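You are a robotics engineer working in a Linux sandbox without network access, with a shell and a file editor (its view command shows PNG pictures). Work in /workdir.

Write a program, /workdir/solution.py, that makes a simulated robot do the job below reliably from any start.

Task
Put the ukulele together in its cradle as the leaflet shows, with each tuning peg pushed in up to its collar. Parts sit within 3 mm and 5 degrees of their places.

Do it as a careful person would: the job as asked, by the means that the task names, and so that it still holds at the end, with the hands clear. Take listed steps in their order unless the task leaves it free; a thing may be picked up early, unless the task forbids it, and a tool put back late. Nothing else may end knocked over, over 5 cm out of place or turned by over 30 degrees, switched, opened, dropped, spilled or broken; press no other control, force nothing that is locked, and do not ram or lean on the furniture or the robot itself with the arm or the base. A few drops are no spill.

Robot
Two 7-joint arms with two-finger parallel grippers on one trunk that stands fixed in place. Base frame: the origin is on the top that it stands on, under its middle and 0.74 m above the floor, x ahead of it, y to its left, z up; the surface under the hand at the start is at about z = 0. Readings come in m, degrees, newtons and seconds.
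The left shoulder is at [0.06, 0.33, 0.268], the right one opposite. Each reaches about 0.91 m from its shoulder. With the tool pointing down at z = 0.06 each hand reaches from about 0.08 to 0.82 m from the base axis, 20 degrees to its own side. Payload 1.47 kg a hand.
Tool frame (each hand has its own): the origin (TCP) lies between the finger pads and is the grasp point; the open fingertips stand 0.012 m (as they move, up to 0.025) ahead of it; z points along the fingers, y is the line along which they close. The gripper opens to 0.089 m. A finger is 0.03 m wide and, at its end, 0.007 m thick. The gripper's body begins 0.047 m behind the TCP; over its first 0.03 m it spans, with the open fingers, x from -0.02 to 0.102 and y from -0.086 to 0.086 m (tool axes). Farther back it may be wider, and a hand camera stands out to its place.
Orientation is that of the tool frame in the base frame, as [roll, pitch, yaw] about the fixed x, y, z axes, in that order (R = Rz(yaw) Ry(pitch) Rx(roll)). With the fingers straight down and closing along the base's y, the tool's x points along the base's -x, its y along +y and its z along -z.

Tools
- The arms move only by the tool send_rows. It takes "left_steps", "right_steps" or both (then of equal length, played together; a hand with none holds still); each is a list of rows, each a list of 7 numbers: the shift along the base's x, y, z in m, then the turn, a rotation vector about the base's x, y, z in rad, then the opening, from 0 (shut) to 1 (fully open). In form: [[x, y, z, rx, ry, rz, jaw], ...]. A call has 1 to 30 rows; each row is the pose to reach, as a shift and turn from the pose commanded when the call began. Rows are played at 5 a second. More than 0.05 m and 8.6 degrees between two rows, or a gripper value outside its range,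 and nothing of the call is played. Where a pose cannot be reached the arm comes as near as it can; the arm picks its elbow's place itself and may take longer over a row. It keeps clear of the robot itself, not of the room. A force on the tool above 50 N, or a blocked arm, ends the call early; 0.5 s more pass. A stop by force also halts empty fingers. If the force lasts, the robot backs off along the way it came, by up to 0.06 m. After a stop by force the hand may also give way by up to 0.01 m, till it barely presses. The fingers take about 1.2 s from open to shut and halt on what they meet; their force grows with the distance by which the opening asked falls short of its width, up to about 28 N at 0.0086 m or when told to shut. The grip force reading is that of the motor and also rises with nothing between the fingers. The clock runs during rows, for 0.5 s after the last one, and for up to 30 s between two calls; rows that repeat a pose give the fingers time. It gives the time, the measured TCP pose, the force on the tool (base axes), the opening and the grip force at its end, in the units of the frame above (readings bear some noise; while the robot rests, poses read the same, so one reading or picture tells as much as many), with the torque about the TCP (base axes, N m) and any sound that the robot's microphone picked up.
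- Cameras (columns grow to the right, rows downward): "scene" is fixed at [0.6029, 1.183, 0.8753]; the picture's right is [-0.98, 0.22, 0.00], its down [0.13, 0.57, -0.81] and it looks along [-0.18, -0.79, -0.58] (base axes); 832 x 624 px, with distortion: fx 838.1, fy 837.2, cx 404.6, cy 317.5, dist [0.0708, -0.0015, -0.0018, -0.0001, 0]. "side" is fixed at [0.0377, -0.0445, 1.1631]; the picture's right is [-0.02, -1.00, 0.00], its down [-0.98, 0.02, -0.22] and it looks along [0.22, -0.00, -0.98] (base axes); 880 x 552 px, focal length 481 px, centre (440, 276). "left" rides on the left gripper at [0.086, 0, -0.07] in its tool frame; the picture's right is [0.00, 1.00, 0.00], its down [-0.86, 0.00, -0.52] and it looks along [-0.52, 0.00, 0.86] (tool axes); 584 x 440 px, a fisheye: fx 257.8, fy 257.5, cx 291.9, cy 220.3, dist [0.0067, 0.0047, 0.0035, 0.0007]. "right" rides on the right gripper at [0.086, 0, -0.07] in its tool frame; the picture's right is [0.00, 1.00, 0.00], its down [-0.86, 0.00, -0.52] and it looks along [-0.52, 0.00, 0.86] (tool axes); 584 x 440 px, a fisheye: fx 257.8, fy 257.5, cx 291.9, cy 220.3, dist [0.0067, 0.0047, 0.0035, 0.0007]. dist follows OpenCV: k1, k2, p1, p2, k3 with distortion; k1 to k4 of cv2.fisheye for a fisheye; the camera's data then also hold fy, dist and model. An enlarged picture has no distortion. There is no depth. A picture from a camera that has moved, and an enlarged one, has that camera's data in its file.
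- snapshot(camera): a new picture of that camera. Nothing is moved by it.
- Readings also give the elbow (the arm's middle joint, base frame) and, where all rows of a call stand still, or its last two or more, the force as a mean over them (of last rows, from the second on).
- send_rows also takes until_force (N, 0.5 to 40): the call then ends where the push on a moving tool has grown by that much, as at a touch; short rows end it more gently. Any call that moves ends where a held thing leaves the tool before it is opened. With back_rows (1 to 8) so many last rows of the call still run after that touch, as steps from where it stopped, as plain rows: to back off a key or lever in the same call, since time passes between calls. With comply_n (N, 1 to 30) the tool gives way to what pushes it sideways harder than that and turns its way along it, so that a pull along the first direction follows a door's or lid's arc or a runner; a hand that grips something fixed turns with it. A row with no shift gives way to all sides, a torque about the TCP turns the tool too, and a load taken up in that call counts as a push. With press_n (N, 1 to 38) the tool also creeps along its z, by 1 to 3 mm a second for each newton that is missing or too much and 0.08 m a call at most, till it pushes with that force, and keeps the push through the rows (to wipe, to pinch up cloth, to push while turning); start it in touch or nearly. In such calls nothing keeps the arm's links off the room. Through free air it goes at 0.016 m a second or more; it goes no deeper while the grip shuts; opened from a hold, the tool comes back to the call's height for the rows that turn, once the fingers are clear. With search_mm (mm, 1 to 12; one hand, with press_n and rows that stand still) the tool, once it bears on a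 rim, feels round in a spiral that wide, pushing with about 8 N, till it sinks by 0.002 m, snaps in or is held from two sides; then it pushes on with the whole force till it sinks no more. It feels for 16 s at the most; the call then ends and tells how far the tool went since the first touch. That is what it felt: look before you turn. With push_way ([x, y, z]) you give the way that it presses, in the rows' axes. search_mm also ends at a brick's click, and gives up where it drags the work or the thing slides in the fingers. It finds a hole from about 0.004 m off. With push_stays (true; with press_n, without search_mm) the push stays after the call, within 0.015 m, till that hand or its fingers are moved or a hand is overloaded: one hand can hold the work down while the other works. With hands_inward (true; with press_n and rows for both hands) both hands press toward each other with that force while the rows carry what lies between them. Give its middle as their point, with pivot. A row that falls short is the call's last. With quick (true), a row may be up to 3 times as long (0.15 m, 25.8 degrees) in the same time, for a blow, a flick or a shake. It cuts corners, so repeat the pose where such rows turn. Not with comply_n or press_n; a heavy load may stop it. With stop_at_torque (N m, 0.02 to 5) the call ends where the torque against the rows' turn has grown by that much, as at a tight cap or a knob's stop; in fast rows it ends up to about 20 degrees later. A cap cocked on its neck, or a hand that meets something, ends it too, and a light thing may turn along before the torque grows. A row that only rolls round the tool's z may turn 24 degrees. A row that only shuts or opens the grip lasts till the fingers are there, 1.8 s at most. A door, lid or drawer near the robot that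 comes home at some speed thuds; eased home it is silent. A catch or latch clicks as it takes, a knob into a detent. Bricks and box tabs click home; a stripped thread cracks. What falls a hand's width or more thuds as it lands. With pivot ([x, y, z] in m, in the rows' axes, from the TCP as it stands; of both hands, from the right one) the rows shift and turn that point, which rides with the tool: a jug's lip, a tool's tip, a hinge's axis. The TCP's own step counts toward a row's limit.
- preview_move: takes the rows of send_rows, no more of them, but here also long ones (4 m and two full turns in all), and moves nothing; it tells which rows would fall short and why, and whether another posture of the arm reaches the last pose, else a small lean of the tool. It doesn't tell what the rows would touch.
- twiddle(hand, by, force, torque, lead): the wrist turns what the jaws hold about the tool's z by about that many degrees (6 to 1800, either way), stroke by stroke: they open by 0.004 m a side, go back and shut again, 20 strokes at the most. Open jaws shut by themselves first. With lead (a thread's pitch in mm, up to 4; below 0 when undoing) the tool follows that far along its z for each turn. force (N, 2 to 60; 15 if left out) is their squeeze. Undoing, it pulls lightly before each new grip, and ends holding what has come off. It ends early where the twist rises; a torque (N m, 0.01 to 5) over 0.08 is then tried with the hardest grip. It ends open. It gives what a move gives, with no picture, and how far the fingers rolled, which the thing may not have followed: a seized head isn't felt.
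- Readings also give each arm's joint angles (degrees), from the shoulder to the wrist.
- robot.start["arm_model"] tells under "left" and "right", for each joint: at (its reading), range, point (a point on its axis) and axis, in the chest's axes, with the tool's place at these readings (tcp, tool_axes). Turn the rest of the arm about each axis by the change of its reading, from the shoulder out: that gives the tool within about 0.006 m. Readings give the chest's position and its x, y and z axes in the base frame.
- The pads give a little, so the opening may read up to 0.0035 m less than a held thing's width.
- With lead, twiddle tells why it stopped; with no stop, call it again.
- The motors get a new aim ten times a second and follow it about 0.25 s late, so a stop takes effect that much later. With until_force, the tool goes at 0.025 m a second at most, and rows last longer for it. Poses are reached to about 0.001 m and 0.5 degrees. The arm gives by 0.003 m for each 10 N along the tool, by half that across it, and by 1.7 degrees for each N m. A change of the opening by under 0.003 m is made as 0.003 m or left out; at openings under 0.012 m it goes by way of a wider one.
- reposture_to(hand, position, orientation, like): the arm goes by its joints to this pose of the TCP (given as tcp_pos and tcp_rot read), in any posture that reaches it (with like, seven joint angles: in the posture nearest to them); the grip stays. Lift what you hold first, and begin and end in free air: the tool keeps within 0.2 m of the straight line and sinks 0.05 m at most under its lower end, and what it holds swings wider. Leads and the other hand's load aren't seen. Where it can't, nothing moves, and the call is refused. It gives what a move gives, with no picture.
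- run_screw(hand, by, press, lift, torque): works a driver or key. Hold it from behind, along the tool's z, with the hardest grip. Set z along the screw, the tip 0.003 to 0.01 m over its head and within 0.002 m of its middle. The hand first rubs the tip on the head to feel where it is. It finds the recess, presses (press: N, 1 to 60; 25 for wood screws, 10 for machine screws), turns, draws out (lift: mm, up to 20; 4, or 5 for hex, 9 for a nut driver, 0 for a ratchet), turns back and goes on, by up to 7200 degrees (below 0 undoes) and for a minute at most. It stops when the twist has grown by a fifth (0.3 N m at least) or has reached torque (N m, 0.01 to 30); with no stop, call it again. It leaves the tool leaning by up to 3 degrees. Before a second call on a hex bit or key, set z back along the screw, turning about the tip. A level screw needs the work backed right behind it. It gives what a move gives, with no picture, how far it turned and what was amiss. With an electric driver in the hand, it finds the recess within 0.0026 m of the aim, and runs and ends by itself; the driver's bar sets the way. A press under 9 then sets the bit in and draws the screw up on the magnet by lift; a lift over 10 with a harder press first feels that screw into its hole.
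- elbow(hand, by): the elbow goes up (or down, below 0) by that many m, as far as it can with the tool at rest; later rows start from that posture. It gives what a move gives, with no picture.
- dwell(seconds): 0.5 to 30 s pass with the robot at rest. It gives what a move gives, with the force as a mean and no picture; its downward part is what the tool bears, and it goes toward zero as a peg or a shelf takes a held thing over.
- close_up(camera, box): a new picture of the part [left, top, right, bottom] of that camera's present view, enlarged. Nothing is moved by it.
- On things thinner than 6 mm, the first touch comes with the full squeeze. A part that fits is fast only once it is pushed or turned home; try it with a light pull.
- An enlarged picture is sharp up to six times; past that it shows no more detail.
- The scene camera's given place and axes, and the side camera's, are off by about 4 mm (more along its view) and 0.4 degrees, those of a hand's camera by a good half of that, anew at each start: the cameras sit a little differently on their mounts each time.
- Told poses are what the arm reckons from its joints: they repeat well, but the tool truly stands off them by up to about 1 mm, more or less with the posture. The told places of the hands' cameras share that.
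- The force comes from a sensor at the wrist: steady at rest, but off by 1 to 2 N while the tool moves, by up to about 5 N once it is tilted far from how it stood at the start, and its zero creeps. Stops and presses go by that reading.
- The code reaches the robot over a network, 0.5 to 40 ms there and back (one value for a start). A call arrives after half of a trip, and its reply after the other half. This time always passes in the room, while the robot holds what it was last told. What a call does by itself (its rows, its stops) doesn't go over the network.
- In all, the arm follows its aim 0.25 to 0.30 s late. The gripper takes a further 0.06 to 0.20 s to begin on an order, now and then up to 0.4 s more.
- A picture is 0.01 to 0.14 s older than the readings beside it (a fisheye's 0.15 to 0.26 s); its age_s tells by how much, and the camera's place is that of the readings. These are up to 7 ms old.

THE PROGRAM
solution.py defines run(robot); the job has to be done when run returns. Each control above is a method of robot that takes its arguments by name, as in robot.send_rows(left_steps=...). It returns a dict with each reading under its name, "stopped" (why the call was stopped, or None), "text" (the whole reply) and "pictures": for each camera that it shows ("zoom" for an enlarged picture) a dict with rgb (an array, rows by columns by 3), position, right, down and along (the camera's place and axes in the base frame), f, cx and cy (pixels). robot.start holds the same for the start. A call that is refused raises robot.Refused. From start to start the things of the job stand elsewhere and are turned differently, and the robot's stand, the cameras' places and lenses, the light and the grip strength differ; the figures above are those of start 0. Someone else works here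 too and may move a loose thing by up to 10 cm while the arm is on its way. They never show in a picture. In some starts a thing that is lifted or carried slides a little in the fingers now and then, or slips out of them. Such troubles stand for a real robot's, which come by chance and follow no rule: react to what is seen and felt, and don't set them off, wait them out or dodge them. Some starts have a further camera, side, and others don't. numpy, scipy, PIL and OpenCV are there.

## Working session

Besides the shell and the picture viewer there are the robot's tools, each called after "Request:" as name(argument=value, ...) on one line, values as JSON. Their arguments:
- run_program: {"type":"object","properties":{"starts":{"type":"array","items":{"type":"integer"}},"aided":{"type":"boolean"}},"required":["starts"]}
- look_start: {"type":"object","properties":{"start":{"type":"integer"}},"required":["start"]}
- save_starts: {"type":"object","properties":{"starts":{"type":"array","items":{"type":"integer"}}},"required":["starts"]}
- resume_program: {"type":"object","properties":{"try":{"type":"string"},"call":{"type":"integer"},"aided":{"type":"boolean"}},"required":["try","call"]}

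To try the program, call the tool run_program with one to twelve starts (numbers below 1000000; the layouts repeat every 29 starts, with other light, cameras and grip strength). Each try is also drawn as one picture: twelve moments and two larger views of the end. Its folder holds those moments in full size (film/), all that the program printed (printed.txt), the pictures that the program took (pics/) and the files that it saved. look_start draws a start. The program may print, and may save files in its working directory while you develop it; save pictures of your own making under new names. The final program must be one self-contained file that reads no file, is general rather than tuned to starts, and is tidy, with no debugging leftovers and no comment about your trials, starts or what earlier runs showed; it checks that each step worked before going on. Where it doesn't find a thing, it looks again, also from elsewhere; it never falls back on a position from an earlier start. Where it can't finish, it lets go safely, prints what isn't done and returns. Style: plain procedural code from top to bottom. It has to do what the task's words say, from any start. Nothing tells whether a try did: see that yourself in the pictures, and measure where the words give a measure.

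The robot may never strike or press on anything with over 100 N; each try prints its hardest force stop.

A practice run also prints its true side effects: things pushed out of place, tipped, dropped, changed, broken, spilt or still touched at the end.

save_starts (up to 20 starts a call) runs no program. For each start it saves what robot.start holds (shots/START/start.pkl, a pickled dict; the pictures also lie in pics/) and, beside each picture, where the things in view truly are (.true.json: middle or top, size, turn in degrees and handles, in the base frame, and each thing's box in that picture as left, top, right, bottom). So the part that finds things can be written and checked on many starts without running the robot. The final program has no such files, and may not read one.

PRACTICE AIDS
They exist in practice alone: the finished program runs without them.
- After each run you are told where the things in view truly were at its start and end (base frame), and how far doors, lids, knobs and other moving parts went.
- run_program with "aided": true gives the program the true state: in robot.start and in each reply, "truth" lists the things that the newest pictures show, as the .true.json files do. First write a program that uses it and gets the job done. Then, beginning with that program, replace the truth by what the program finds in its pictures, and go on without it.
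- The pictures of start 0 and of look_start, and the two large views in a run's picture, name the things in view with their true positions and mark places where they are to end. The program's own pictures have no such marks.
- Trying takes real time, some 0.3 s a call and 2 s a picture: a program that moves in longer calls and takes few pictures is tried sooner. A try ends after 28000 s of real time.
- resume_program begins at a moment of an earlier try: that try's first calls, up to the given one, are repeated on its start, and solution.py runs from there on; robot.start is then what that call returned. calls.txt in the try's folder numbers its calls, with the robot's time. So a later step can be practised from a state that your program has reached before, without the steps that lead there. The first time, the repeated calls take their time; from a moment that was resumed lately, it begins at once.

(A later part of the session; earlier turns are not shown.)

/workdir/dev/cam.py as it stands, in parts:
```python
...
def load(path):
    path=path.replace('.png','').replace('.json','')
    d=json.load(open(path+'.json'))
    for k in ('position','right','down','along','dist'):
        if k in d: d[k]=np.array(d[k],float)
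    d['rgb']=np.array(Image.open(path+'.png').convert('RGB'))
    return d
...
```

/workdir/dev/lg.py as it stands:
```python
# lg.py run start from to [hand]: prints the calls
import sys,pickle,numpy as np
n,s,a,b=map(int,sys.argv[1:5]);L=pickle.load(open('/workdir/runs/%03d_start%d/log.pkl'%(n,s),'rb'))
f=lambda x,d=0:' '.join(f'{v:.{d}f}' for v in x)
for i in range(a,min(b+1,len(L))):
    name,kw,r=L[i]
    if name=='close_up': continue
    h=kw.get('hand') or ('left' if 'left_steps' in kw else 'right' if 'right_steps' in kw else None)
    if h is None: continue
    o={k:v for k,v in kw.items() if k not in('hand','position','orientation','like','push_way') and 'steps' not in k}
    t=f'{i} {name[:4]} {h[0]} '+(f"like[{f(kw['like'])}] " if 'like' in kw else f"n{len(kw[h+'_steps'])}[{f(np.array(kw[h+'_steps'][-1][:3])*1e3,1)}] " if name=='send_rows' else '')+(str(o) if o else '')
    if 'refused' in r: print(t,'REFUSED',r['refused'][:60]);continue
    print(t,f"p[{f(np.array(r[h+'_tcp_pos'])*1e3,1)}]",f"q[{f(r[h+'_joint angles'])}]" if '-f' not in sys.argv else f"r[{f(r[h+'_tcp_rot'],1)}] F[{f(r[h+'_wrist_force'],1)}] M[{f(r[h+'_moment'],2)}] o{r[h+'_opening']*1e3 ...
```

View /workdir/tmp/a.png

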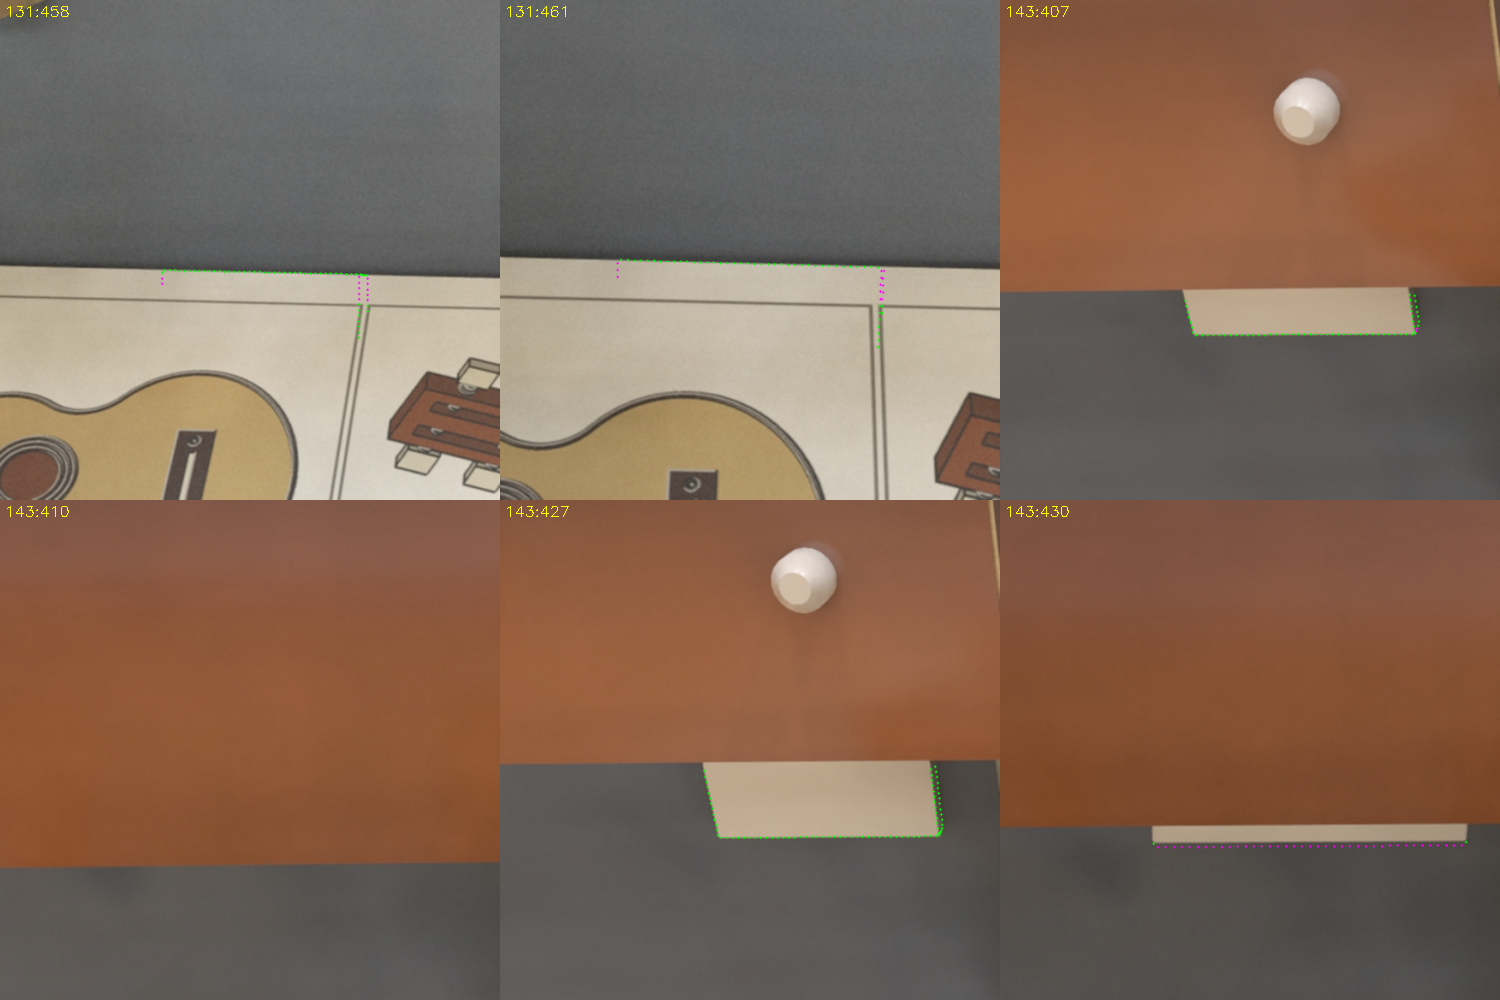

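```bash
cd /workdir/dev; python - <<'E'
import json,glob
for s in (27,9,1,14,16):
    f=sorted(glob.glob(f'/workdir/shots/{s}/pics/*.true.json'))
    seen={}
    for x in f:
        j=json.load(open(x))
        for t in (j if isinstance(j,list) else j.get('things',j)):
            seen[t['name']]=t
    for k,t in seen.items():
        if any(w in k for w in ('saddle','guide','holder','rail','body')): print(s,k,{a:b for a,b in t.items() if a not in('name','box')})
E
./lg.py 23 143 410 418 2>/dev/null || python lg.py 23 143 410 418
```

```text
27 white saddle {'centre': [0.367, 0.012, 0.002], 'size': [0.004, 0.039, 0.016], 'yaw': 166.0, 'tilt': 90, 'foot_top_z': [0.0, 0.004]}
27 black string guide {'centre': [0.153, 0.019, 0.008], 'size': [0.006, 0.036, 0.016], 'yaw': -23.0, 'tilt': 0, 'foot_top_z': [0.0, 0.016]}
27 ukulele body {'centre': [0.32, 0.18, 0.034], 'size': [0.24, 0.162, 0.052], 'yaw': -90.0, 'tilt': 0, 'foot_top_z': [0.008, 0.06]}
9 white saddle {'centre': [0.197, 0.15, 0.008], 'size': [0.004, 0.039, 0.016], 'yaw': 80.0, 'tilt': 0, 'foot_top_z': [0.0, 0.016]}
9 black string guide {'centre': [0.359, 0.018, 0.014], 'size': [0.006, 0.036, 0.016], 'yaw': -87.0, 'tilt': 21, 'foot_top_z': [0.0, 0.028]}
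9 ukulele body {'centre': [0.32, 0.18, 0.034], 'size': [0.24, 0.162, 0.052], 'yaw': -90.0, 'tilt': 0, 'foot_top_z': [0.008, 0.06]}
1 white saddle {'centre': [0.149, 0.122, 0.002], 'size': [0.004, 0.039, 0.016], 'yaw': -71.0, 'tilt': 90, 'foot_top_z': [0.0, 0.004]}
1 black string guide {'centre': [0.161, -0.364, 0.008], 'size': [0.006, 0.036, 0.016], 'yaw': -43.0, 'tilt': 0, 'foot_top_z': [0.0, 0.016]}
1 ukulele body {'centre': [0.27, 0.13, 0.034], 'size': [0.24, 0.162, 0.052], 'yaw': -90.0, 'tilt': 0, 'foot_top_z': [0.008, 0.06]}
14 white saddle {'centre': [0.206, 0.102, 0.012], 'size': [0.004, 0.039, 0.016], 'yaw': -69.0, 'tilt': 15, 'foot_top_z': [0.0, 0.025]}
14 black string guide {'centre': [0.16, 0.019, 0.008], 'size': [0.006, 0.036, 0.016], 'yaw': 58.0, 'tilt': 0, 'foot_top_z': [0.0, 0.016]}
14 ukulele body {'centre': [0.32, 0.18, 0.034], 'size': [0.24, 0.162, 0.052], 'yaw': -90.0, 'tilt': 0, 'foot_top_z': [0.008, 0.06]}
16 white saddle {'centre': [0.08, 0.095, 0.008], 'size': [0.004, 0.039, 0.016], 'yaw': 69.0, 'tilt': 0, 'foot_top_z': [0.0, 0.016]}
16 black string guide {'centre': [0.356, 0.025, 0.015], 'size': [0.006, 0.036, 0.016], 'yaw': 99.0, 'tilt': 26, 'foot_top_z': [0.0, 0.03]}
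16 ukulele body {'centre': [0.32, 0.18, 0.034], 'size': [0.24, 0.162, 0.052], 'yaw': -90.0, 'tilt': 0, 'foot_top_z': [0.008, 0.06]}
411 send l n3[0.0 0.0 0.0]  p[373.6 10.7 81.5] q[42 8 4 134 -4 36 -133] 
412 send l n4[3.1 0.8 -33.1]  p[376.8 11.5 48.4] q[41 14 4 133 -2 33 -136] 
413 send l n11[0.0 0.0 -22.0] {'until_force': 6} p[377.0 11.4 26.6] q[41 17 4 133 -2 30 -135] 
414 send l n3[0.0 0.0 0.0]  p[377.6 11.3 28.0] q[41 17 4 133 -2 30 -135] 
415 send l n3[0.0 0.0 0.0]  p[377.6 11.3 28.0] q[41 17 4 133 -2 30 -135] 
416 send l n3[0.0 0.0 0.0]  p[377.5 10.9 27.9] q[41 17 4 133 -2 30 -135] 
417 send l n3[-0.5 0.3 20.7]  p[376.4 11.9 47.4] q[40 14 5 133 -2 33 -135] 
418 send l n6[-0.3 0.2 79.1]  p[375.5 11.7 126.5] q[39 4 6 130 -0 46 -136] 
```

```bash
cd /workdir; cat src/d_look.py
```

```text
# ---------------------------------------------------------------- finding things

def tint(colours):
    red, green, blue = np.moveaxis(np.log(colours + 4), -1, 0)
    return np.stack([red - green, green - blue, (red + green + blue) / 3], axis=-1)


def table_tint(image):
    tints = tint(image[::4, ::4]).reshape(-1, 3)
    return np.median(tints[(np.abs(tints[:, 0] + tints[:, 1]) < 0.3) & (tints[:, 2] < 5.1)], axis=0)


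def likeness(view, colours, colour):
    middle, width = np.float32(colour)
    return np.exp(-0.5 * np.sum(((tint(colours) - view.table - middle) / width) ** 2, axis=-1))


def laid_flat(view, height, cell):
    """The picture as it falls on a level plane: the grid's corner, its colours, and which cells it shows."""
    eye, (rows, columns) = view.pose[:3, 3], view.image.shape[:2]
    lens = np.array([[view.f, 0, view.centre[0]], [0, view.f, view.centre[1]], [0, 0, 1]]) @ view.pose[:3, :3].T
    rays = np.array(corners((0, columns), (0, rows), [1])) @ np.linalg.inv(lens).T
    ends = eye[:2] + (eye[2] - height) * np.clip(rays[:, :2] / np.maximum(-rays[:, 2:], 0.01), -0.9, 0.9)
    corner, size = ends.min(axis=0), (np.ptp(ends, axis=0) / cell + 9).astype(int).tolist()
    plane = lens @ np.c_[np.eye(3)[:, :2] * cell, [*corner, height] - eye]
    image = cv2.GaussianBlur(view.image, (0, 0), max(0.3, 0.6 * cell * view.f / (eye[2] - height)))
    flags = cv2.INTER_LINEAR | cv2.WARP_INVERSE_MAP
    seen = cv2.warpPerspective(view.open, plane, size, flags=flags)
    return corner, cv2.warpPerspective(image, plane, size, flags=flags, borderMode=cv2.BORDER_REPLICATE), seen


def plan_of(kind, lie):
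    """A thing's plan view in complex numbers: its height, edge points with their weights, and its coloured patch.

    Beyond the thing's ends the weights are reversed, since its long edges must stop there.
    """
    model = kind.model
    first, second = model.first @ lie[2, :3], model.second @ lie[2, :3]
    edge, way = apply(lie, model.point), model.way @ lie[:3, :3].T
    shown = np.where(model.smooth, first * second < 1e-6, np.maximum(first, second) > 0.1) & (np.abs(way[:, 2]) < 0.7)
    height = np.median(edge[shown, 2])
    shown &= np.abs(edge[:, 2] - height) < 8 * MM
    edge, way, patch = edge[shown, :2] @ [1, 1j], way[shown, :2] @ [1, 1j], apply(lie, kind.patch)[:, :2] @ [1, 1j]
    running = np.cumsum(np.sum(np.abs((way[:, None] / way).real) > 0.9, axis=1) ** -0.6)
    chosen = np.searchsorted(running, np.linspace(0, running[-1], 48, endpoint=False))
    lengthwise = chosen[np.abs(way[chosen].real) > 0.95][::2]
    beyond = [end + 1j * edge[lengthwise].imag for end in (edge.real.min() - 6 * MM, edge.real.max() + 6 * MM)]
    weights = np.r_[-way[chosen] ** 2, np.full(2 * len(lengthwise), 0.7)] / len(chosen)
    return height, np.concatenate([edge[chosen], *beyond]), weights, patch


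def sightings(kind, lie, view):
    """Likely poses of a thing that lies so, from the match of its plan view with one picture, as (merit, pose)."""
    height, edge, weights, patch = plan_of(kind, lie)
    cell, anchor = np.clip(kind.size / 90, 1.3 * MM, 3 * MM), patch[len(patch) // 2]
    corner, colours, seen = laid_flat(view, height, cell)
    border = int((1.3 * kind.size + 6 * MM) / cell)
    field = np.pad(seen * edge_field(colours), border)
    alike = np.pad(np.max([likeness(view, colours, colour) for colour in kind.colours], axis=0), border)
    promise = (alike * np.minimum(cv2.blur(np.abs(field), (border // 5, border // 5)), 0.4)).ravel()
    seeds = np.flatnonzero(promise > 0.1)
    best, angle = np.zeros(alike.size, np.float32), np.zeros(alike.size)
    upright = sum((lie @ twin @ inv(lie))[2, 2] > 0.9 for twin in kind.twins)
    for yaw in np.arange(0, 360 / upright, np.clip(cell / kind.size * 200, 2, 7.5)):
        spin = np.exp(1j * yaw * DEG)
        steps = [np.round((places - anchor) * spin / cell) for places in (patch[::2], edge)]
        inside, rim = [(step.imag * alike.shape[1] + step.real).astype(int) for step in steps]
        stencil = np.conj(weights * spin ** 2).astype(np.complex64)
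        tried = seeds[(field.take(seeds[:, None] + rim[::5]) @ stencil[::5]).real > 0.04]
        merit = (field.take(tried[:, None] + rim) @ stencil).real + 0.5 * alike.take(tried[:, None] + inside).mean(axis=1)
        better = merit > best[tried]
        best[tried[better]], angle[tried[better]] = merit[better], yaw
    peaks = np.flatnonzero((best == cv2.dilate(best.reshape(alike.shape), np.ones((7, 7))).ravel()) & (best > 0.55))
    places = corner + cell * (np.c_[peaks % alike.shape[1], peaks // alike.shape[1]] - border)
    return [(best[peak], shift(*place) @ turn("z", angle[peak]) @ shift(-anchor.real, -anchor.imag) @ lie)
            for peak, place in zip(peaks, places)]


def views_of(point, views, screens):
    """The views that show a point, the closest first."""
    showing = [view for view in views if in_picture(view, pixels(view, point), 12)
               and not hidden_by([*view.screens, *screens], view.pose[:3, 3], point[None])[0]]
    return sorted(showing, key=lambda view: norm(point - view.pose[:3, 3]) / view.f)


def colour_score(kind, pose, views):
    """How well each of the thing's colours shows in the view that suits it best."""
    patches = [(view, colours_at(view.image, pixels(view, apply(pose, kind.patch))[None])) for view in views]
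    return np.prod([max(likeness(view, patch, colour).mean() for view, patch in patches) for colour in kind.colours])


def unexplained(view, screens):
    """The view with the edges of known things struck out."""
    rest = view.open.copy()
    for model, pose in screens:
        index = visible_edges(model, pose, view, [screen for screen in screens if screen[1] is not pose])
        columns, rows = np.round(pixels(view, apply(pose, model.point[index]))).astype(int).T
        rest[rows, columns] = 0
    return altered(view, open=cv2.erode(rest, np.ones((5, 5))), fields={})


def search(kind, views, screens, floors=(0,), tries=60):
    """The places where the pictures may show a thing of this kind, best first, as (score, pose)."""
    views = [unexplained(view, screens) for view in views]
    seen = [(merit, pose, view) for view in views for lie in kind.lies for floor in floors
            for merit, pose in sightings(kind, shift_mm(z=floor) @ lie, view)]
    checked, found = [], []
    for _, pose, view in sorted(seen, key=lambda entry: -entry[0]):
        patch = apply(pose, kind.patch)
        top = np.r_[patch.mean(axis=0)[:2], patch[:, 2].max() + 3 * MM]
        if len(checked) == tries or any(np.abs(patch - other).max() < 3 * MM for other in checked):
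            continue
        if views_of(top, [view], screens):
            checked.append(patch)
            near = views_of(top, views, screens)
            guess = rough_fit(guess_of(kind.model, pose, spread((3, 3, 5), (8, 8, 3))), near[:4], screens, rounds=8)
            pose, score = guess.pose, guess.score
            sunk = max(0, -apply(pose, kind.hull)[:, 2].min() / MM - 3)
            found.append((score * (min(len(near), 3) / 3 * colour_score(kind, pose, near)) ** 0.25 - 0.03 * sunk, pose))
    distinct = []
    for score, pose in sorted(found, key=lambda entry: -entry[0]):
        if all(norm(apply(pose, kind.middle) - apply(other, kind.middle)) > 18 * MM for _, other in distinct):
            distinct.append((score, pose))
    return distinct


def calibrate(model, expected, views):
    """The correction of a hand camera's mount, and the pose of the model, on which its views agree."""
    unknown, sights = np.zeros(12), []

    def seen_from(view, unknown):
        return view.pose @ inv(view.told @ nudged(np.eye(4), unknown[:6])) @ nudged(expected, unknown[6:])

    def misfit(unknown):
        errors = np.concatenate([rows @ step_between(pose, seen_from(view, unknown)) for view, pose, rows in sights])
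        return np.r_[errors / (1 + errors ** 2) ** 0.3, unknown / np.r_[spread(3, 0.3), spread((9, 9, 0.5), (0.1, 0.1, 3))]]

    for doubt in spread(4, (1, 1, 1.5)), spread(2, 0.5):
        sights.clear()
        for view in views:
            guess = guess_of(model, seen_from(view, unknown), doubt)
            fits = [fit([start], [view])[0] for start in (guess, rough_fit(guess, [view], rounds=25))]
            pose = max(fits, key=lambda each: each.score).pose
            rows = edge_equations(model, pose, view, visible_edges(model, pose, view), 0.5 * MM, pose[:3, 3])[0]
            sights.append((view, pose, rows * edge_score(model, pose, [view]) ** 4))
        unknown = least_squares(misfit, unknown, x_scale=1e-3).x
    return nudged(np.eye(4), unknown[:6]), nudged(expected, unknown[6:])
```

```bash
cd /workdir; cat src/d_fit.py; cat src/c_parts2.py
```

```text
# ---------------------------------------------------------------- fitting edges

def pixels(view, points):
    """Where base-frame points lie in an undistorted picture."""
    local = apply(inv(view.pose), points)
    return view.f * local[..., :2] / np.maximum(local[..., 2:], 1e-4) + view.centre


def in_picture(view, spots, margin=2):
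    size = np.array(view.image.shape[1::-1])
    return np.all((spots > margin) & (spots < size - 1 - margin), axis=-1)


def colours_at(image, spots):
    spots = spots.astype(np.float32)
    return cv2.remap(image, spots[..., 0], spots[..., 1], cv2.INTER_LINEAR, borderMode=cv2.BORDER_REPLICATE)


def pierces(planes, eye, points):
    """Which lines from the points to the eye pass through a convex solid."""
    height = points @ planes[:, :3].T + planes[:, 3] + 0.05 * MM
    slope = (eye - points) @ planes[:, :3].T
    crossing = -height / np.where(slope == 0, 1e-12, slope)
    enters = np.where(slope < 0, crossing, 0).max(axis=1, initial=0)
    return enters < np.where(slope >= 0, crossing, 1).min(axis=1, initial=1)


def hidden_by(screens, eye, points):
    """Which of the points are hidden from the eye by the screens, each a model with its pose."""
    hidden = np.zeros(len(points), bool)
    for model, pose in screens:
        own_eye, own_points = apply(inv(pose), eye), apply(inv(pose), points)
        near = np.flatnonzero(pierces(model.box, own_eye, own_points))
        for planes in model.solids if len(near) else []:
            if np.max(planes[:, :3] @ own_eye + planes[:, 3]) > 0:
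                hidden[near] |= pierces(planes, own_eye, own_points[near])
    return hidden


def visible_edges(model, pose, view, screens=()):
    """Indices of the model's edge points that the view should show."""
    eye = view.pose[:3, 3]
    sight = unit(apply(inv(pose), eye) - model.point)
    first, second = np.sum(sight * model.first, axis=1), np.sum(sight * model.second, axis=1)
    shown = np.where(model.smooth, first * second < 0, np.maximum(first, second) > 0.03)
    shown &= np.abs(np.sum(sight * model.way, axis=1)) < 0.97
    points = apply(pose, model.point)
    index = np.flatnonzero(shown & in_picture(view, pixels(view, points), 4))
    return index[~hidden_by([(model, pose), *view.screens, *screens], eye, points[index])]


def find_edges(model, pose, view, index, reach):
    """Search across the model's edges, up to reach metres to either side.

    Gives the edge points, the direction in which each was searched, how far that
    way the picture's edge lies, how clear it is (0 to 1) and the size of a pixel.
    """
    points = apply(pose, model.point[index])
    ways = model.way[index] @ pose[:3, :3].T
    across = unit(np.cross(ways, points - view.pose[:3, 3]))
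    spots = pixels(view, points)
    tangent = unit(pixels(view, points + ways * 1e-4) - spots)
    normal = tangent[:, ::-1] * [1, -1]
    pixel = 1e-4 / (np.sum((pixels(view, points + across * 1e-4) - spots) * normal, axis=1) + 1e-9)
    span = max(reach / np.median(np.abs(pixel)), 2.5)
    stride = max(0.7, span / 24)
    steps = np.arange(-int(span / stride) - 2, int(span / stride) + 3) * stride
    lanes = spots[:, None] + steps[None, :, None] * normal[:, None]
    profile = sum(colours_at(view.image, lanes + side * tangent[:, None]) for side in (-2, -1, 0, 1, 2)) / 5
    change = profile[:, 2:] - profile[:, :-2]
    lighter = np.sum((model.lighter[index] @ pose[:3, :3].T) * across, axis=1) * pixel
    contrast = norm(change) * (lighter[:, None] * change.sum(axis=2) >= 0)
    before, peak, after = contrast[:, :-2], contrast[:, 1:-1], contrast[:, 2:]
    clarity = np.where((peak >= before) & (peak > after), peak ** 2 / (peak ** 2 + view.grain ** 2), 0)
    merit = clarity * peak ** 0.25 * np.exp(-1.5 * (steps[2:-2] / span) ** 2)
    best = np.arange(len(index)), merit.argmax(axis=1)
    curve = np.minimum(before[best] - 2 * peak[best] + after[best], -1e-6)
    fine = np.clip(0.5 * (before[best] - after[best]) / curve, -1, 1)
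    return points, across, (steps[2:-2][best[1]] + fine * stride) * pixel, clarity[best], np.abs(pixel)


def edge_equations(model, pose, view, index, reach, *centres):
    """Weighted linear equations for nudges about some centres that lay the model on the picture's edges."""
    points, across, offset, clarity, pixel = find_edges(model, pose, view, index, reach)
    scale = np.maximum(0.3 * reach, 0.6 * pixel)
    weight = clarity / np.sqrt(1 + (offset / scale) ** 4) / (2 * scale)
    return np.hstack([np.c_[across, np.cross(points - centre, across)] for centre in centres]) * weight[:, None], offset * weight


def edge_score(model, pose, views, screens=()):
    """The share of the model's visible edges that the pictures confirm; edges of a rare direction count more."""
    confirmed, expected = 0.0, 0.0
    for view in views:
        index = visible_edges(model, pose, view, screens)
        if len(index):
            _, _, offset, clarity, pixel = find_edges(model, pose, view, index, 0.5 * MM)
            confirmed += model.weight[index] @ (clarity * np.exp(-(offset / np.maximum(0.4 * MM, 1.1 * pixel)) ** 2))
            expected += model.weight[index].sum()
    return confirmed / max(expected, 40)


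def altered(record, **changes):
    return Record(**{**vars(record), **changes})


def guess_of(model, pose, doubt, frame=None):
    """A pose to be refined. doubt is its spread along and about the axes of a frame, by default at its middle."""
    frame = shift(*apply(pose, model.point.mean(axis=0))) if frame is None else frame
    return Record(model=model, pose=pose, doubt=doubt, frame=frame, anchor=inv(pose) @ frame, score=0.0)


def fit(guesses, views, screens=(), reach=1.5):
    """The guesses, refined together on the pictures' edges, each with its edge score.

    The views of a second arm may be a little off as a whole; that error is fitted too.
    """
    error = guess_of(None, np.eye(4), spread(1, 0.15), guesses[-1].frame)
    guesses = [altered(guess) for guess in guesses]
    unknowns, pairs = [*guesses, error], list(itertools.product(guesses, views))
    centres = [each.frame[:3, 3] for each in unknowns]
    belief = block_diag(*[np.kron(np.eye(2), each.frame[:3, :3].T) / each.doubt[:, None] for each in unknowns])

    def corrected(view):
        return view if view.arm is views[0].arm else altered(view, pose=error.pose @ view.pose)

    def hiding(guess):
        return [*screens, *[(other.model, other.pose) for other in guesses if other is not guess]]

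    for radius in np.geomspace(reach, 0.35, 2 + int(np.log2(reach / 0.35) * 1.5)) * MM:
        shown = [visible_edges(guess.model, guess.pose, corrected(view), hiding(guess)) for guess, view in pairs]
        for _ in range(3):
            system = [(belief, belief @ np.concatenate([step_between(each.pose @ each.anchor, each.frame) for each in unknowns]))]
            for (guess, view), index in zip(pairs, shown):
                if len(index):
                    rows, sides = edge_equations(guess.model, guess.pose, corrected(view), index, radius, *centres)
                    moved = [1.0 * (each is guess) for each in guesses] + [-1.0 * (view.arm is not views[0].arm)]
                    system.append((rows * np.repeat(moved, 6), sides))
            rows, sides = (np.concatenate(column) for column in zip(*system))
            for each, step in zip(unknowns, np.linalg.lstsq(rows, sides, rcond=None)[0].reshape(-1, 6)):
                each.pose = nudged(each.pose @ each.anchor, step) @ inv(each.anchor)
    for guess in guesses:
        guess.score = edge_score(guess.model, guess.pose, map(corrected, views), hiding(guess))
    return guesses


def edge_field(colours):
    """For each pixel a complex number: twice the angle of the colour gradient, and its clarity from 0 to 1."""
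    down, right = np.gradient(np.log(colours + 4), axis=(0, 1))
    doubled = (right + 1j * down) ** 2
    return doubled.sum(axis=2) / (np.abs(doubled).sum(axis=2) + 0.03 ** 2)


def rough_fit(guess, views, screens=(), rounds=12):
    """The guess, moved by a random search to where its edges run along the pictures', with its score."""
    chance, model, probes = np.random.default_rng(0), guess.model, []
    for view in views:
        index = visible_edges(model, guess.pose, view, screens)
        if len(index) > 20:
            running = np.cumsum(model.weight[index])
            index = index[np.searchsorted(running, np.linspace(0, running[-1], 80))]
        shrink = max(1, round(0.7 * MM * view.f / norm((guess.frame - view.pose)[:3, 3])))
        if shrink not in view.fields:
            small = cv2.GaussianBlur(view.image, (0, 0), shrink - 0.6)[::shrink, ::shrink]
            view.fields[shrink] = edge_field(small) * view.open[::shrink, ::shrink]
        points = np.vstack([model.point[index], model.point[index] + 1e-4 * model.way[index]])
        probes.append((view, shrink, apply(inv(guess.anchor), points)))
    steps = np.zeros((10, 6))
    for reach in np.geomspace(1.2, 0.2, rounds):
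        jumps = chance.normal(size=(140, 6)) * (chance.random((140, 6)) < 0.5) * chance.uniform(0.3, 1, (140, 1))
        steps = np.vstack([steps, np.repeat(steps, 14, axis=0) + reach * jumps])
        shifts, turns = np.split(steps * guess.doubt, 2, axis=1)
        turns, scores = Rotation.from_rotvec(turns).as_matrix(), np.zeros(len(steps))
        for view, shrink, points in probes:
            moved = apply(guess.frame, points @ turns.transpose(0, 2, 1) + shifts[:, None])
            spots, ahead = np.split(pixels(view, moved) / shrink, 2, axis=1)
            tangent, field = (ahead - spots) @ [1, 1j] + 1e-12, view.fields[shrink]
            columns, rows = np.clip(spots + 0.5, 0, np.array(field.shape[::-1]) - 1).astype(int).transpose(2, 0, 1)
            scores -= (field[rows, columns] * tangent.conj() / tangent).real.sum(axis=1)
        scores = scores / max(60, sum(len(probe[2]) / 2 for probe in probes)) - 0.005 * norm(steps) ** 2
        steps = steps[np.argsort(-scores)[:10]]
    pose = guess.frame @ nudged(np.eye(4), steps[0] * guess.doubt) @ inv(guess.anchor)
    return altered(guess, pose=pose, score=scores.max())


# Colours as (middle, width) of log red/green, log green/blue and log brightness, against the table's.
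MAHOGANY = (0.52, 0.38, 0.1), (0.17, 0.2, 0.6)
ROSEWOOD = (0.21, 0.18, -0.3), (0.1, 0.12, 0.7)
SPRUCE = (0.26, 0.5, 0.6), (0.1, 0.18, 0.4)
WHITE = (0.1, 0.17, 0.95), (0.1, 0.13, 0.35)
BLACK = (0.04, 0.04, -1.0), (0.12, 0.14, 0.4)
SHEEN = (0.06, 0.06, -0.15), (0.1, 0.12, 0.6)
TABLE = (0.0, 0.0, -0.1), (0.07, 0.08, 0.6)

ONE_WAY = [np.eye(4)]
TWO_WAYS = [np.eye(4), turn("z", 180)]
FOUR_WAYS = TWO_WAYS + [turn("x", 180), turn("y", 180)]


def lying(height, roll=0):
    return shift_mm(z=height) @ turn("x", roll)


def kind_of(model, colours, patch, lies, twins=ONE_WAY):
    """A kind of thing: its colours and where they show, how it may lie, and the turns that leave it the same."""
    middle = (model.skin.min(axis=0) + model.skin.max(axis=0)) / 2
    twins = [shift(*middle) @ twin @ shift(*-middle) for twin in twins]
    return Record(model=model, colours=colours, patch=np.array(patch, float) * MM, lies=lies, twins=twins,
                  middle=middle, hull=model.hull,
                  size=np.ptp(model.skin, axis=0).max())


def bar_kind(length, width, colours):
    patch = corners(np.linspace(-0.42, 0.42, 9) * length, [0], [-8])
    return kind_of(bar_model(length, width), colours, patch, [lying(16), lying(width / 2, 90)], FOUR_WAYS)


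KINDS = {
    "leaflet": kind_of(leaflet_model(), [WHITE], corners(range(-200, 201, 10), [8], [14]), [lying(0)]),
    "body": kind_of(body_model(), [MAHOGANY], at_height(outline(22, 40), 0), [lying(60)]),
    "soundboard": kind_of(board_model(), [SPRUCE], at_height(outline(14, 40), 0), [lying(20)]),
    "neck": kind_of(neck_model(), [MAHOGANY], corners(range(5, 285, 10), [0], [0]), [lying(48)]),
    "fretboard": kind_of(fretboard_model(), [ROSEWOOD], corners(range(-95, 96, 7), both(10), [0]), [lying(14)]),
    "rack": kind_of(rack_model(), [SPRUCE], corners(range(-60, 61, 12), (-41, 0, 41), [0]), [lying(4.5)]),
    "holder": kind_of(holder_model(), [SPRUCE], corners(range(-55, 56, 10), both(6), [0]), [lying(12)], TWO_WAYS),
    "rosette": kind_of(ring_model(), [ROSEWOOD], circle(23.7, (0, 0, 0)), [lying(12)],
                       [turn("z", angle) for angle in range(0, 360, 15)]),
    "bridge": kind_of(bridge_model(), [ROSEWOOD], corners(range(-30, 31, 6), both(7.5), [0]), [lying(9)], TWO_WAYS),
    "brace": bar_kind(128, 10, [SPRUCE]),
    "peg": kind_of(peg_model(), [WHITE], corners((-23, -18, -14), (-5, 0, 5), [0]), [lying(17), lying(7)],
                   [np.eye(4), turn("x", 180)]),
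    "saddle": bar_kind(39, 4, [WHITE]),
    "string guide": bar_kind(36, 6, [BLACK, SHEEN]),
}
CRADLE = cradle_model()
BODY_ON_PLATE = body_model(line(rectangle((-139.5, 132), both(99.8), -53.1)))
```

```bash
cd /workdir/dev; python lg.py 23 131 436 453 | cut -c1-150; python lg.py 23 125 416 456 | grep -n close | cut -c1-100
```

```text
437 send r n6[-0.1 -0.3 87.3]  p[383.1 -58.6 149.6] q[42 -3 -2 134 -0 49 118] 
438 repo r like[67 20 -4 105 -2 54 64]  p[341.9 116.9 152.7] q[62 15 -4 111 0 53 76] stopped (right hand): the held thing left the tool
439 repo r like[0 -22 0 90 0 112 0]  p[363.3 -330.0 512.5] q[0 -22 -0 90 -0 112 0] 
441 send r n3[0.0 0.0 0.0]  p[363.4 -330.0 512.3] q[0 -22 -0 90 -0 112 0] 
442 repo r like[60 10 -2 99 0 71 152]  p[341.5 117.0 259.6] q[56 10 2 99 -0 71 153] 
444 send r n3[0.1 0.1 0.1]  p[341.7 116.7 259.8] q[56 10 2 99 -0 71 153] 
446 repo r like[56 10 2 99 -0 71 58]  p[341.8 116.9 259.6] q[54 10 4 99 -1 71 58] 
448 send r n3[0.0 0.0 0.2]  p[341.9 116.9 259.6] q[54 10 4 99 -1 71 59] 
450 repo r like[56 10 2 99 -0 71 -62]  p[341.6 117.1 260.1] q[50 10 9 99 -2 70 -61] 
452 send r n3[0.1 -0.1 -0.1]  p[341.9 117.2 260.3] q[50 10 9 99 -2 70 -61] 
```

```bash
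cd /workdir/runs; for d in 0{1[5-9],2[0-3]}_start*; do [ -f $d/dbg.txt ] || continue; n=$(grep -c "grasped" $d/dbg.txt); s=$(grep -oE "the [a-z ]+ slipped" $d/dbg.txt | awk '{printf "%s ", $2}'); m=$(grep -c "not where" $d/dbg.txt); echo -n "${d/_start/:} g$n [$s] m$m; "; done; echo; cat 02[1-3]_start*/dbg.txt | grep " locate " | python3 -c "
import sys,re,collections
D=collections.defaultdict(list)
for l in sys.stdin:
    m=re.match(r'\[\d+\] locate ([a-z ]+) \[([^\]]*)\]',l)
    if m: D[m[1]].append(max(map(float,m[2].split())))
for k,v in D.items(): v=sorted(v); print(k,len(v),v[:9],'med',v[len(v)//2])
"; cat 02[1-3]_start*/dbg.txt | grep " found " | python3 -c "
import sys,re,collections
D=collections.defaultdict(list)
for l in sys.stdin:
    m=re.match(r'\[(\d+)\] found ([a-z ]+) (\[.*)',l)
    v=eval(m[3])
    if v and int(m[1])<100: D[m[2]].append(v[min(len(v)-1,3 if m[2]=='peg' else 0)][0])
    elif v: print(m[2],[x[0] for x in v],end='; ')
print()
for k,v in D.items(): v=sorted(v); print(k,len(v),v[:6],'med',v[len(v)//2])
"
```

```text
015:43 g0 [] m0; 016:39 g3 [neck ] m0; 016:43 g3 [neck ] m1; 016:46 g3 [] m0; 017:39 g12 [] m3; 017:43 g5 [rosette ] m0; 017:46 g10 [] m1; 018:46 g0 [] m0; 019:46 g0 [] m0; 020:46 g0 [] m0; 021:100 g6 [brace ] m0; 021:101 g7 [] m0; 021:102 g7 [] m0; 021:87 g7 [] m0; 021:89 g7 [] m0; 021:91 g6 [] m1; 021:96 g7 [] m0; 021:99 g7 [] m0; 022:100 g17 [] m0; 022:101 g18 [] m1; 022:102 g6 [rosette ] m0; 022:87 g4 [] m0; 022:89 g5 [] m1; 022:91 g22 [] m0; 022:96 g8 [] m0; 022:99 g18 [] m1; 023:116 g15 [] m3; 023:117 g14 [] m1; 023:118 g17 [] m0; 023:120 g16 [] m1; 023:124 g17 [rosette ] m0; 023:125 g6 [] m2; 023:128 g16 [] m0; 023:129 g15 [] m5; 023:131 g10 [neck soundboard saddle ] m0; 023:143 g8 [bridge ] m0; 
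brace 11 [0.66, 0.73, 0.75, 0.76, 0.76, 0.8, 0.8, 0.8, 0.84] med 0.8
bridge 16 [0.59, 0.59, 0.63, 0.67, 0.69, 0.71, 0.72, 0.73, 0.73] med 0.73
neck 11 [0.77, 0.79, 0.8, 0.8, 0.8, 0.81, 0.83, 0.83, 0.84] med 0.81
soundboard 11 [0.81, 0.82, 0.82, 0.83, 0.83, 0.85, 0.85, 0.86, 0.89] med 0.85
rosette 21 [0.59, 0.79, 0.82, 0.83, 0.85, 0.85, 0.85, 0.85, 0.88] med 0.89
saddle 33 [0.73, 0.74, 0.76, 0.77, 0.77, 0.78, 0.8, 0.81, 0.81] med 0.84
string guide 12 [0.4, 0.44, 0.74, 0.76, 0.78, 0.79, 0.8, 0.8, 0.82] med 0.8
fretboard 6 [0.74, 0.74, 0.79, 0.79, 0.82, 0.83] med 0.79
peg 53 [0.0, 0.0, 0.11, 0.22, 0.26, 0.3, 0.33, 0.36, 0.38] med 0.8
brace [0.76, 0.5]; Traceback (most recent call last):
  File "<string>", line 6, in <module>
    v=eval(m[3])
           ~^^^
TypeError: 'NoneType' object is not subscriptable
```

```bash
cd /workdir/dev; cat ed.py; cat mock.py; cat u4.py u5.py mk.sh
```

```text
import re,glob
def sub(a,b):
    P=[p for p in glob.glob('/workdir/src/*.py') if a in open(p).read()];assert len(P)==1,(a,P)
    s=open(P[0]).read();assert s.count(a)==1,(a,s.count(a));open(P[0],'w').write(s.replace(a,b))
def fn(name,new):
    """replace (or with new='' delete) a top-level function"""
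    for p in glob.glob('/workdir/src/*.py'):
        s=open(p).read();m=re.search(r'^def %s\(.*?(^\n\n|\Z)'%name,s,re.S|re.M)
        if m:
            open(p,'w').write(s[:m.start()]+(new.strip('\n')+'\n'+m.group(1) if new else '')+s[m.end():]);return
    raise KeyError(name)
# kinematic stand-in for the robot, with perfect vision: checks planning on all layouts.  mock.py half [layouts] [-v]
from t7 import *
from tab import truth
for _f in sorted(glob.glob('/workdir/src/[e-z]*.py')): exec(compile(open(_f).read(),_f,'exec'))
import time,traceback,warnings;warnings.simplefilter('ignore')
VERB='-v' in sys.argv
OUT=[]
def dbg(*a):
    t=' '.join(str(np.round(x,2).tolist()) if isinstance(x,(np.ndarray,float)) else str(x) for x in a)
    if VERB: print(t[:200])
    if a[0]=='plan' and len(a)>2 and not sys._getframe(2).f_locals.get('looked',1): pass
    elif a[0]=='plan' and len(a)>2: OUT.append(f"{a[1][:3]}:{a[2][0]}{'' if a[3] in (True,'seat') else '*'+str(a[3])[:1]}{a[4]:.0f}")
    elif a[0]=='stance' and a[2]>5: OUT.append(f'/{a[1][0]}{a[2]:.0f}')
    elif a[0] in ('TROUBLE','plan'): OUT.append("<"+t.replace("TROUBLE ","").replace("install/","").replace("fetch/","")+">")
def dbg_show(*a): pass
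class Refused(Exception): pass
class Mock:
    Refused=Refused
    def __init__(s,n):
        s.start=pickle.load(open(f'/workdir/shots/{n}/start.pkl','rb'));s.r={k:v for k,v in s.start.items() if k.startswith(HANDS)};s.n=0;s.held={}
    def put(s,h,T,q):
        s.r[h+'_tcp_pos']=T[:3,3].tolist();s.r[h+'_tcp_rot']=Rotation.from_matrix(T[:3,:3]).as_euler('xyz',degrees=True);s.r[h+'_joint angles']=q
    def arm(s,h): return s.cell.arms[HANDS.index(h)]
    def dwell(s,**k): s.n+=1;return dict(s.r)
    def reposture_to(s,hand,position,orientation,like):
        s.n+=1;T=shift(*position);T[:3,:3]=Rotation.from_euler('xyz',orientation,degrees=True).as_matrix();s.put(hand,T,like);return dict(s.r)
    def send_rows(s,**k):
        s.n+=1;st=None
        for h in HANDS:
            if h+'_steps' not in k: continue
            a=s.arm(h);R=np.array(k[h+'_steps']);assert len(R)<=30
            d=np.diff(np.vstack([np.zeros(7),R]),axis=0);assert norm(d[:,:3]).max()<=.05 and norm(d[:,3:6]).max()<=8.6*DEG
            T=a.aim;ld=a.load
            if ld is not None and 'until_force' in k:
                P=T@a.hold;S=min((p for _,p in seats_of(ld)),key=lambda p:gap(p,P)[1]);w=S[:3,0] if ld.name=='peg' else -UP;o=(P-S)[:3,3]@w
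                if gap(S,P)[0]<15 and o>0: T=shift(*-w*o)@T
                T=shift(z=max(0,-apply(P,ld.kind.hull)[:,2].min()))@T
            J=postures(a,T,0.5)
            if not len(J) or bend_between(a.joints,J).min()>100: st='mock: falls short'
            else: s.put(h,T,J[norm(J-a.joints).argmin()])
            s.r[h+'_opening']=R[-1,6]*.089 if R[-1,6]>0 else s.held.get(h,0)*1e-3
            if R[-1,6]>0: s.held.pop(h,None)
        return dict(s.r,stopped=st)
def true_pose(t):
    n=NAMES[t['name']];k=KINDS[n];yaw=t['yaw']+(90 if n in('brace','bridge','saddle','string guide','peg') else 0);R=turn('z',yaw)
    if n in('saddle','string guide','brace') and t['tilt']>60: R=R@turn('x',90)
    if n=='saddle' and LAY==27: R=turn('z',-90)@turn('x',90)
    if n=='peg' and .0135<t['centre'][2]<.0195:
        b=[x for x in truth(LAY) if x['name']=='ukulele body'][0]['centre'];R=R@turn('x',40*np.sign(t['centre'][1]-b[1]+.54))
    if n=='leaflet': return shift(*t['centre'][:2])@R@shift(0,-.0965)
    return shift(*t['centre'])@R@shift(*-k.middle)
def survey(cell):
    cell.robot.cell=cell;tr=truth(LAY);b=[t for t in tr if t['name']=='ukulele body'][0]['centre']
    sweep(cell)
    for t in tr:
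        th=[x for x in cell.things if x.name==NAMES[t['name']] and x.pose is None]
        if th: th[0].pose=true_pose(t)
    for x in cell.things:
        if x.name=='rack': x.pose=shift(b[0]+.035,b[1]-.54,.0045)
        if x.name=='holder': x.pose=shift(b[0]-.0855,b[1]-.2305,.012)@turn('z',-90)
        if x.name=='body': x.pose=x.home=shift(b[0],b[1],.06)@turn('z',-90)
    cell.things=[x for x in cell.things if x.pose is not None]
    for x in cell.things: x.strayed=False
    cell.near=np.array([-.06,b[1]-.755]);cell.far=np.array([b[0]+.45,b[1]+.47])
    g=np.array(corners(np.arange(-6,int(cell.far[0]*100))/100,np.arange(int(cell.near[1]*100),int(cell.far[1]*100))/100,[0]))
    occ=np.vstack([apply(p,thinned(m.skin,.008)) for m,p in screens_for(cell)]+[corners([b[0]+.155],np.arange(b[1]-.42,b[1]+.12,.005),[0])])
    from scipy.spatial import cKDTree
    cell.bare=g[(cKDTree(occ[:,:2]).query(g[:,:2])[0]>.008)&(cdist(g[:,:2],[(0,0),(.06,.33),(.06,-.33)]).min(1)>.065)]
    for a in cell.arms[::-1]: circle_over(cell,[a],apply(named(cell,'body')[0].pose,KINDS['body'].hull))
    circle_over(cell,cell.arms,apply(named(cell,'rack')[0].pose,KINDS['rack'].hull))
def picture(*a,**k): return None
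def locate(*a,**k): pass
def clutter(*a): return 0
def refit(g,*a): return [altered(x,score=1) for x in g]
def squeeze(cell,arm,peg,distance,most): glide(cell,arm,shift(*way_in(peg)*min(distance,still_out(peg))*MM)@arm.aim)
def sight_seat(*a,**k): pass
_set_jaw=set_jaw
def set_jaw(cell,arm,opening):
    f=sys._getframe(1).f_locals
    if opening==0 and 'width' in f: cell.robot.held[arm.name]=f['width']
    _set_jaw(cell,arm,opening)
if os.path.exists('/workdir/dev/mock_extra.py'): exec(open('/workdir/dev/mock_extra.py').read())
if __name__=='__main__':
  lays=[int(a) for a in sys.argv[2:] if a.isdigit()] or range(29)
  for LAY in lays[int(sys.argv[1])::2]:
    OUT.clear();t0=time.time();m=Mock(LAY)
    try: run(m)
    except Exception: print(traceback.format_exc()[-600:])
    print(LAY,f'{time.time()-t0:.0f}s',m.n,' '.join(k for k,_ in itertools.groupby(OUT))[:400],flush=True)
# u4.py layout:step: state just before that step (earlier parts fitted); prints the plan
from mock import *
import mock
def state(lay,step):
    mock.LAY=lay;m=Mock(lay);cell=new_cell(m);mock.survey(cell)
    for p in cell.parts[:step]: p.pose,p.fitted=final_pose(p),True
    for a in cell.arms: park(cell,a)
    return cell,cell.parts[step]
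def show(tag,p): print('  ',tag,*([p.arm.name,round(p.cost,1),p.grip.across,pstr(p.grip.tool),p.joints.round()]+([p.goal.joints.round(),pstr(p.goal.pose)] if p.goal is not True else []) if p else []))
if __name__=='__main__':
  for a in sys.argv[1:]:
    lay,step=map(int,a.split(':'));cell,t=state(lay,step)
    S=seating_of(cell,t)
    print(a,t.name,pstr(t.pose),'body',cell.things[1].pose[:2,3],[(round(c,1),x.name[0]) for c,x,g in S.best])
    show('plain',plan_grip(cell,t))
    show('direct',plan_grip(cell,t,S.onward))
    P=free_places(cell,t,S.best);print('   places',np.round([min(c for c,_ in P[i:i+len(P)//4]) for i in range(0,len(P),len(P)//4)],1));show('detour',plan_grip(cell,t,to_places(cell,t,P)))
    if t.name in('saddle','brace','string guide'): show('hand',plan_grip(cell,t,to_other_hand(cell,t)))
# u5.py layout:step [-v]: mock run from that step on
from u4 import *
for a in [a for a in sys.argv[1:] if ':' in a]:
    lay,step=map(int,a.split(':'));cell,t=state(lay,step);OUT.clear();t0=time.time()
    try:
        for p in cell.parts[step:]: persevere(cell,install,p)
    except RuntimeError as e: print('FAIL',e)
    print(a,f'{time.time()-t0:.0f}s',' '.join(k for k,_ in itertools.groupby(OUT))[:500],flush=True)
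#!/bin/bash
cd /workdir/dev; (python3 mock.py 0 "$@" & python3 mock.py 1 "$@"; wait) > /workdir/tmp/mock.txt 2>&1; grep -vE "^The uku|^Stopped" /workdir/tmp/mock.txt | sort -n | cut -c1-230 | tail -40
```

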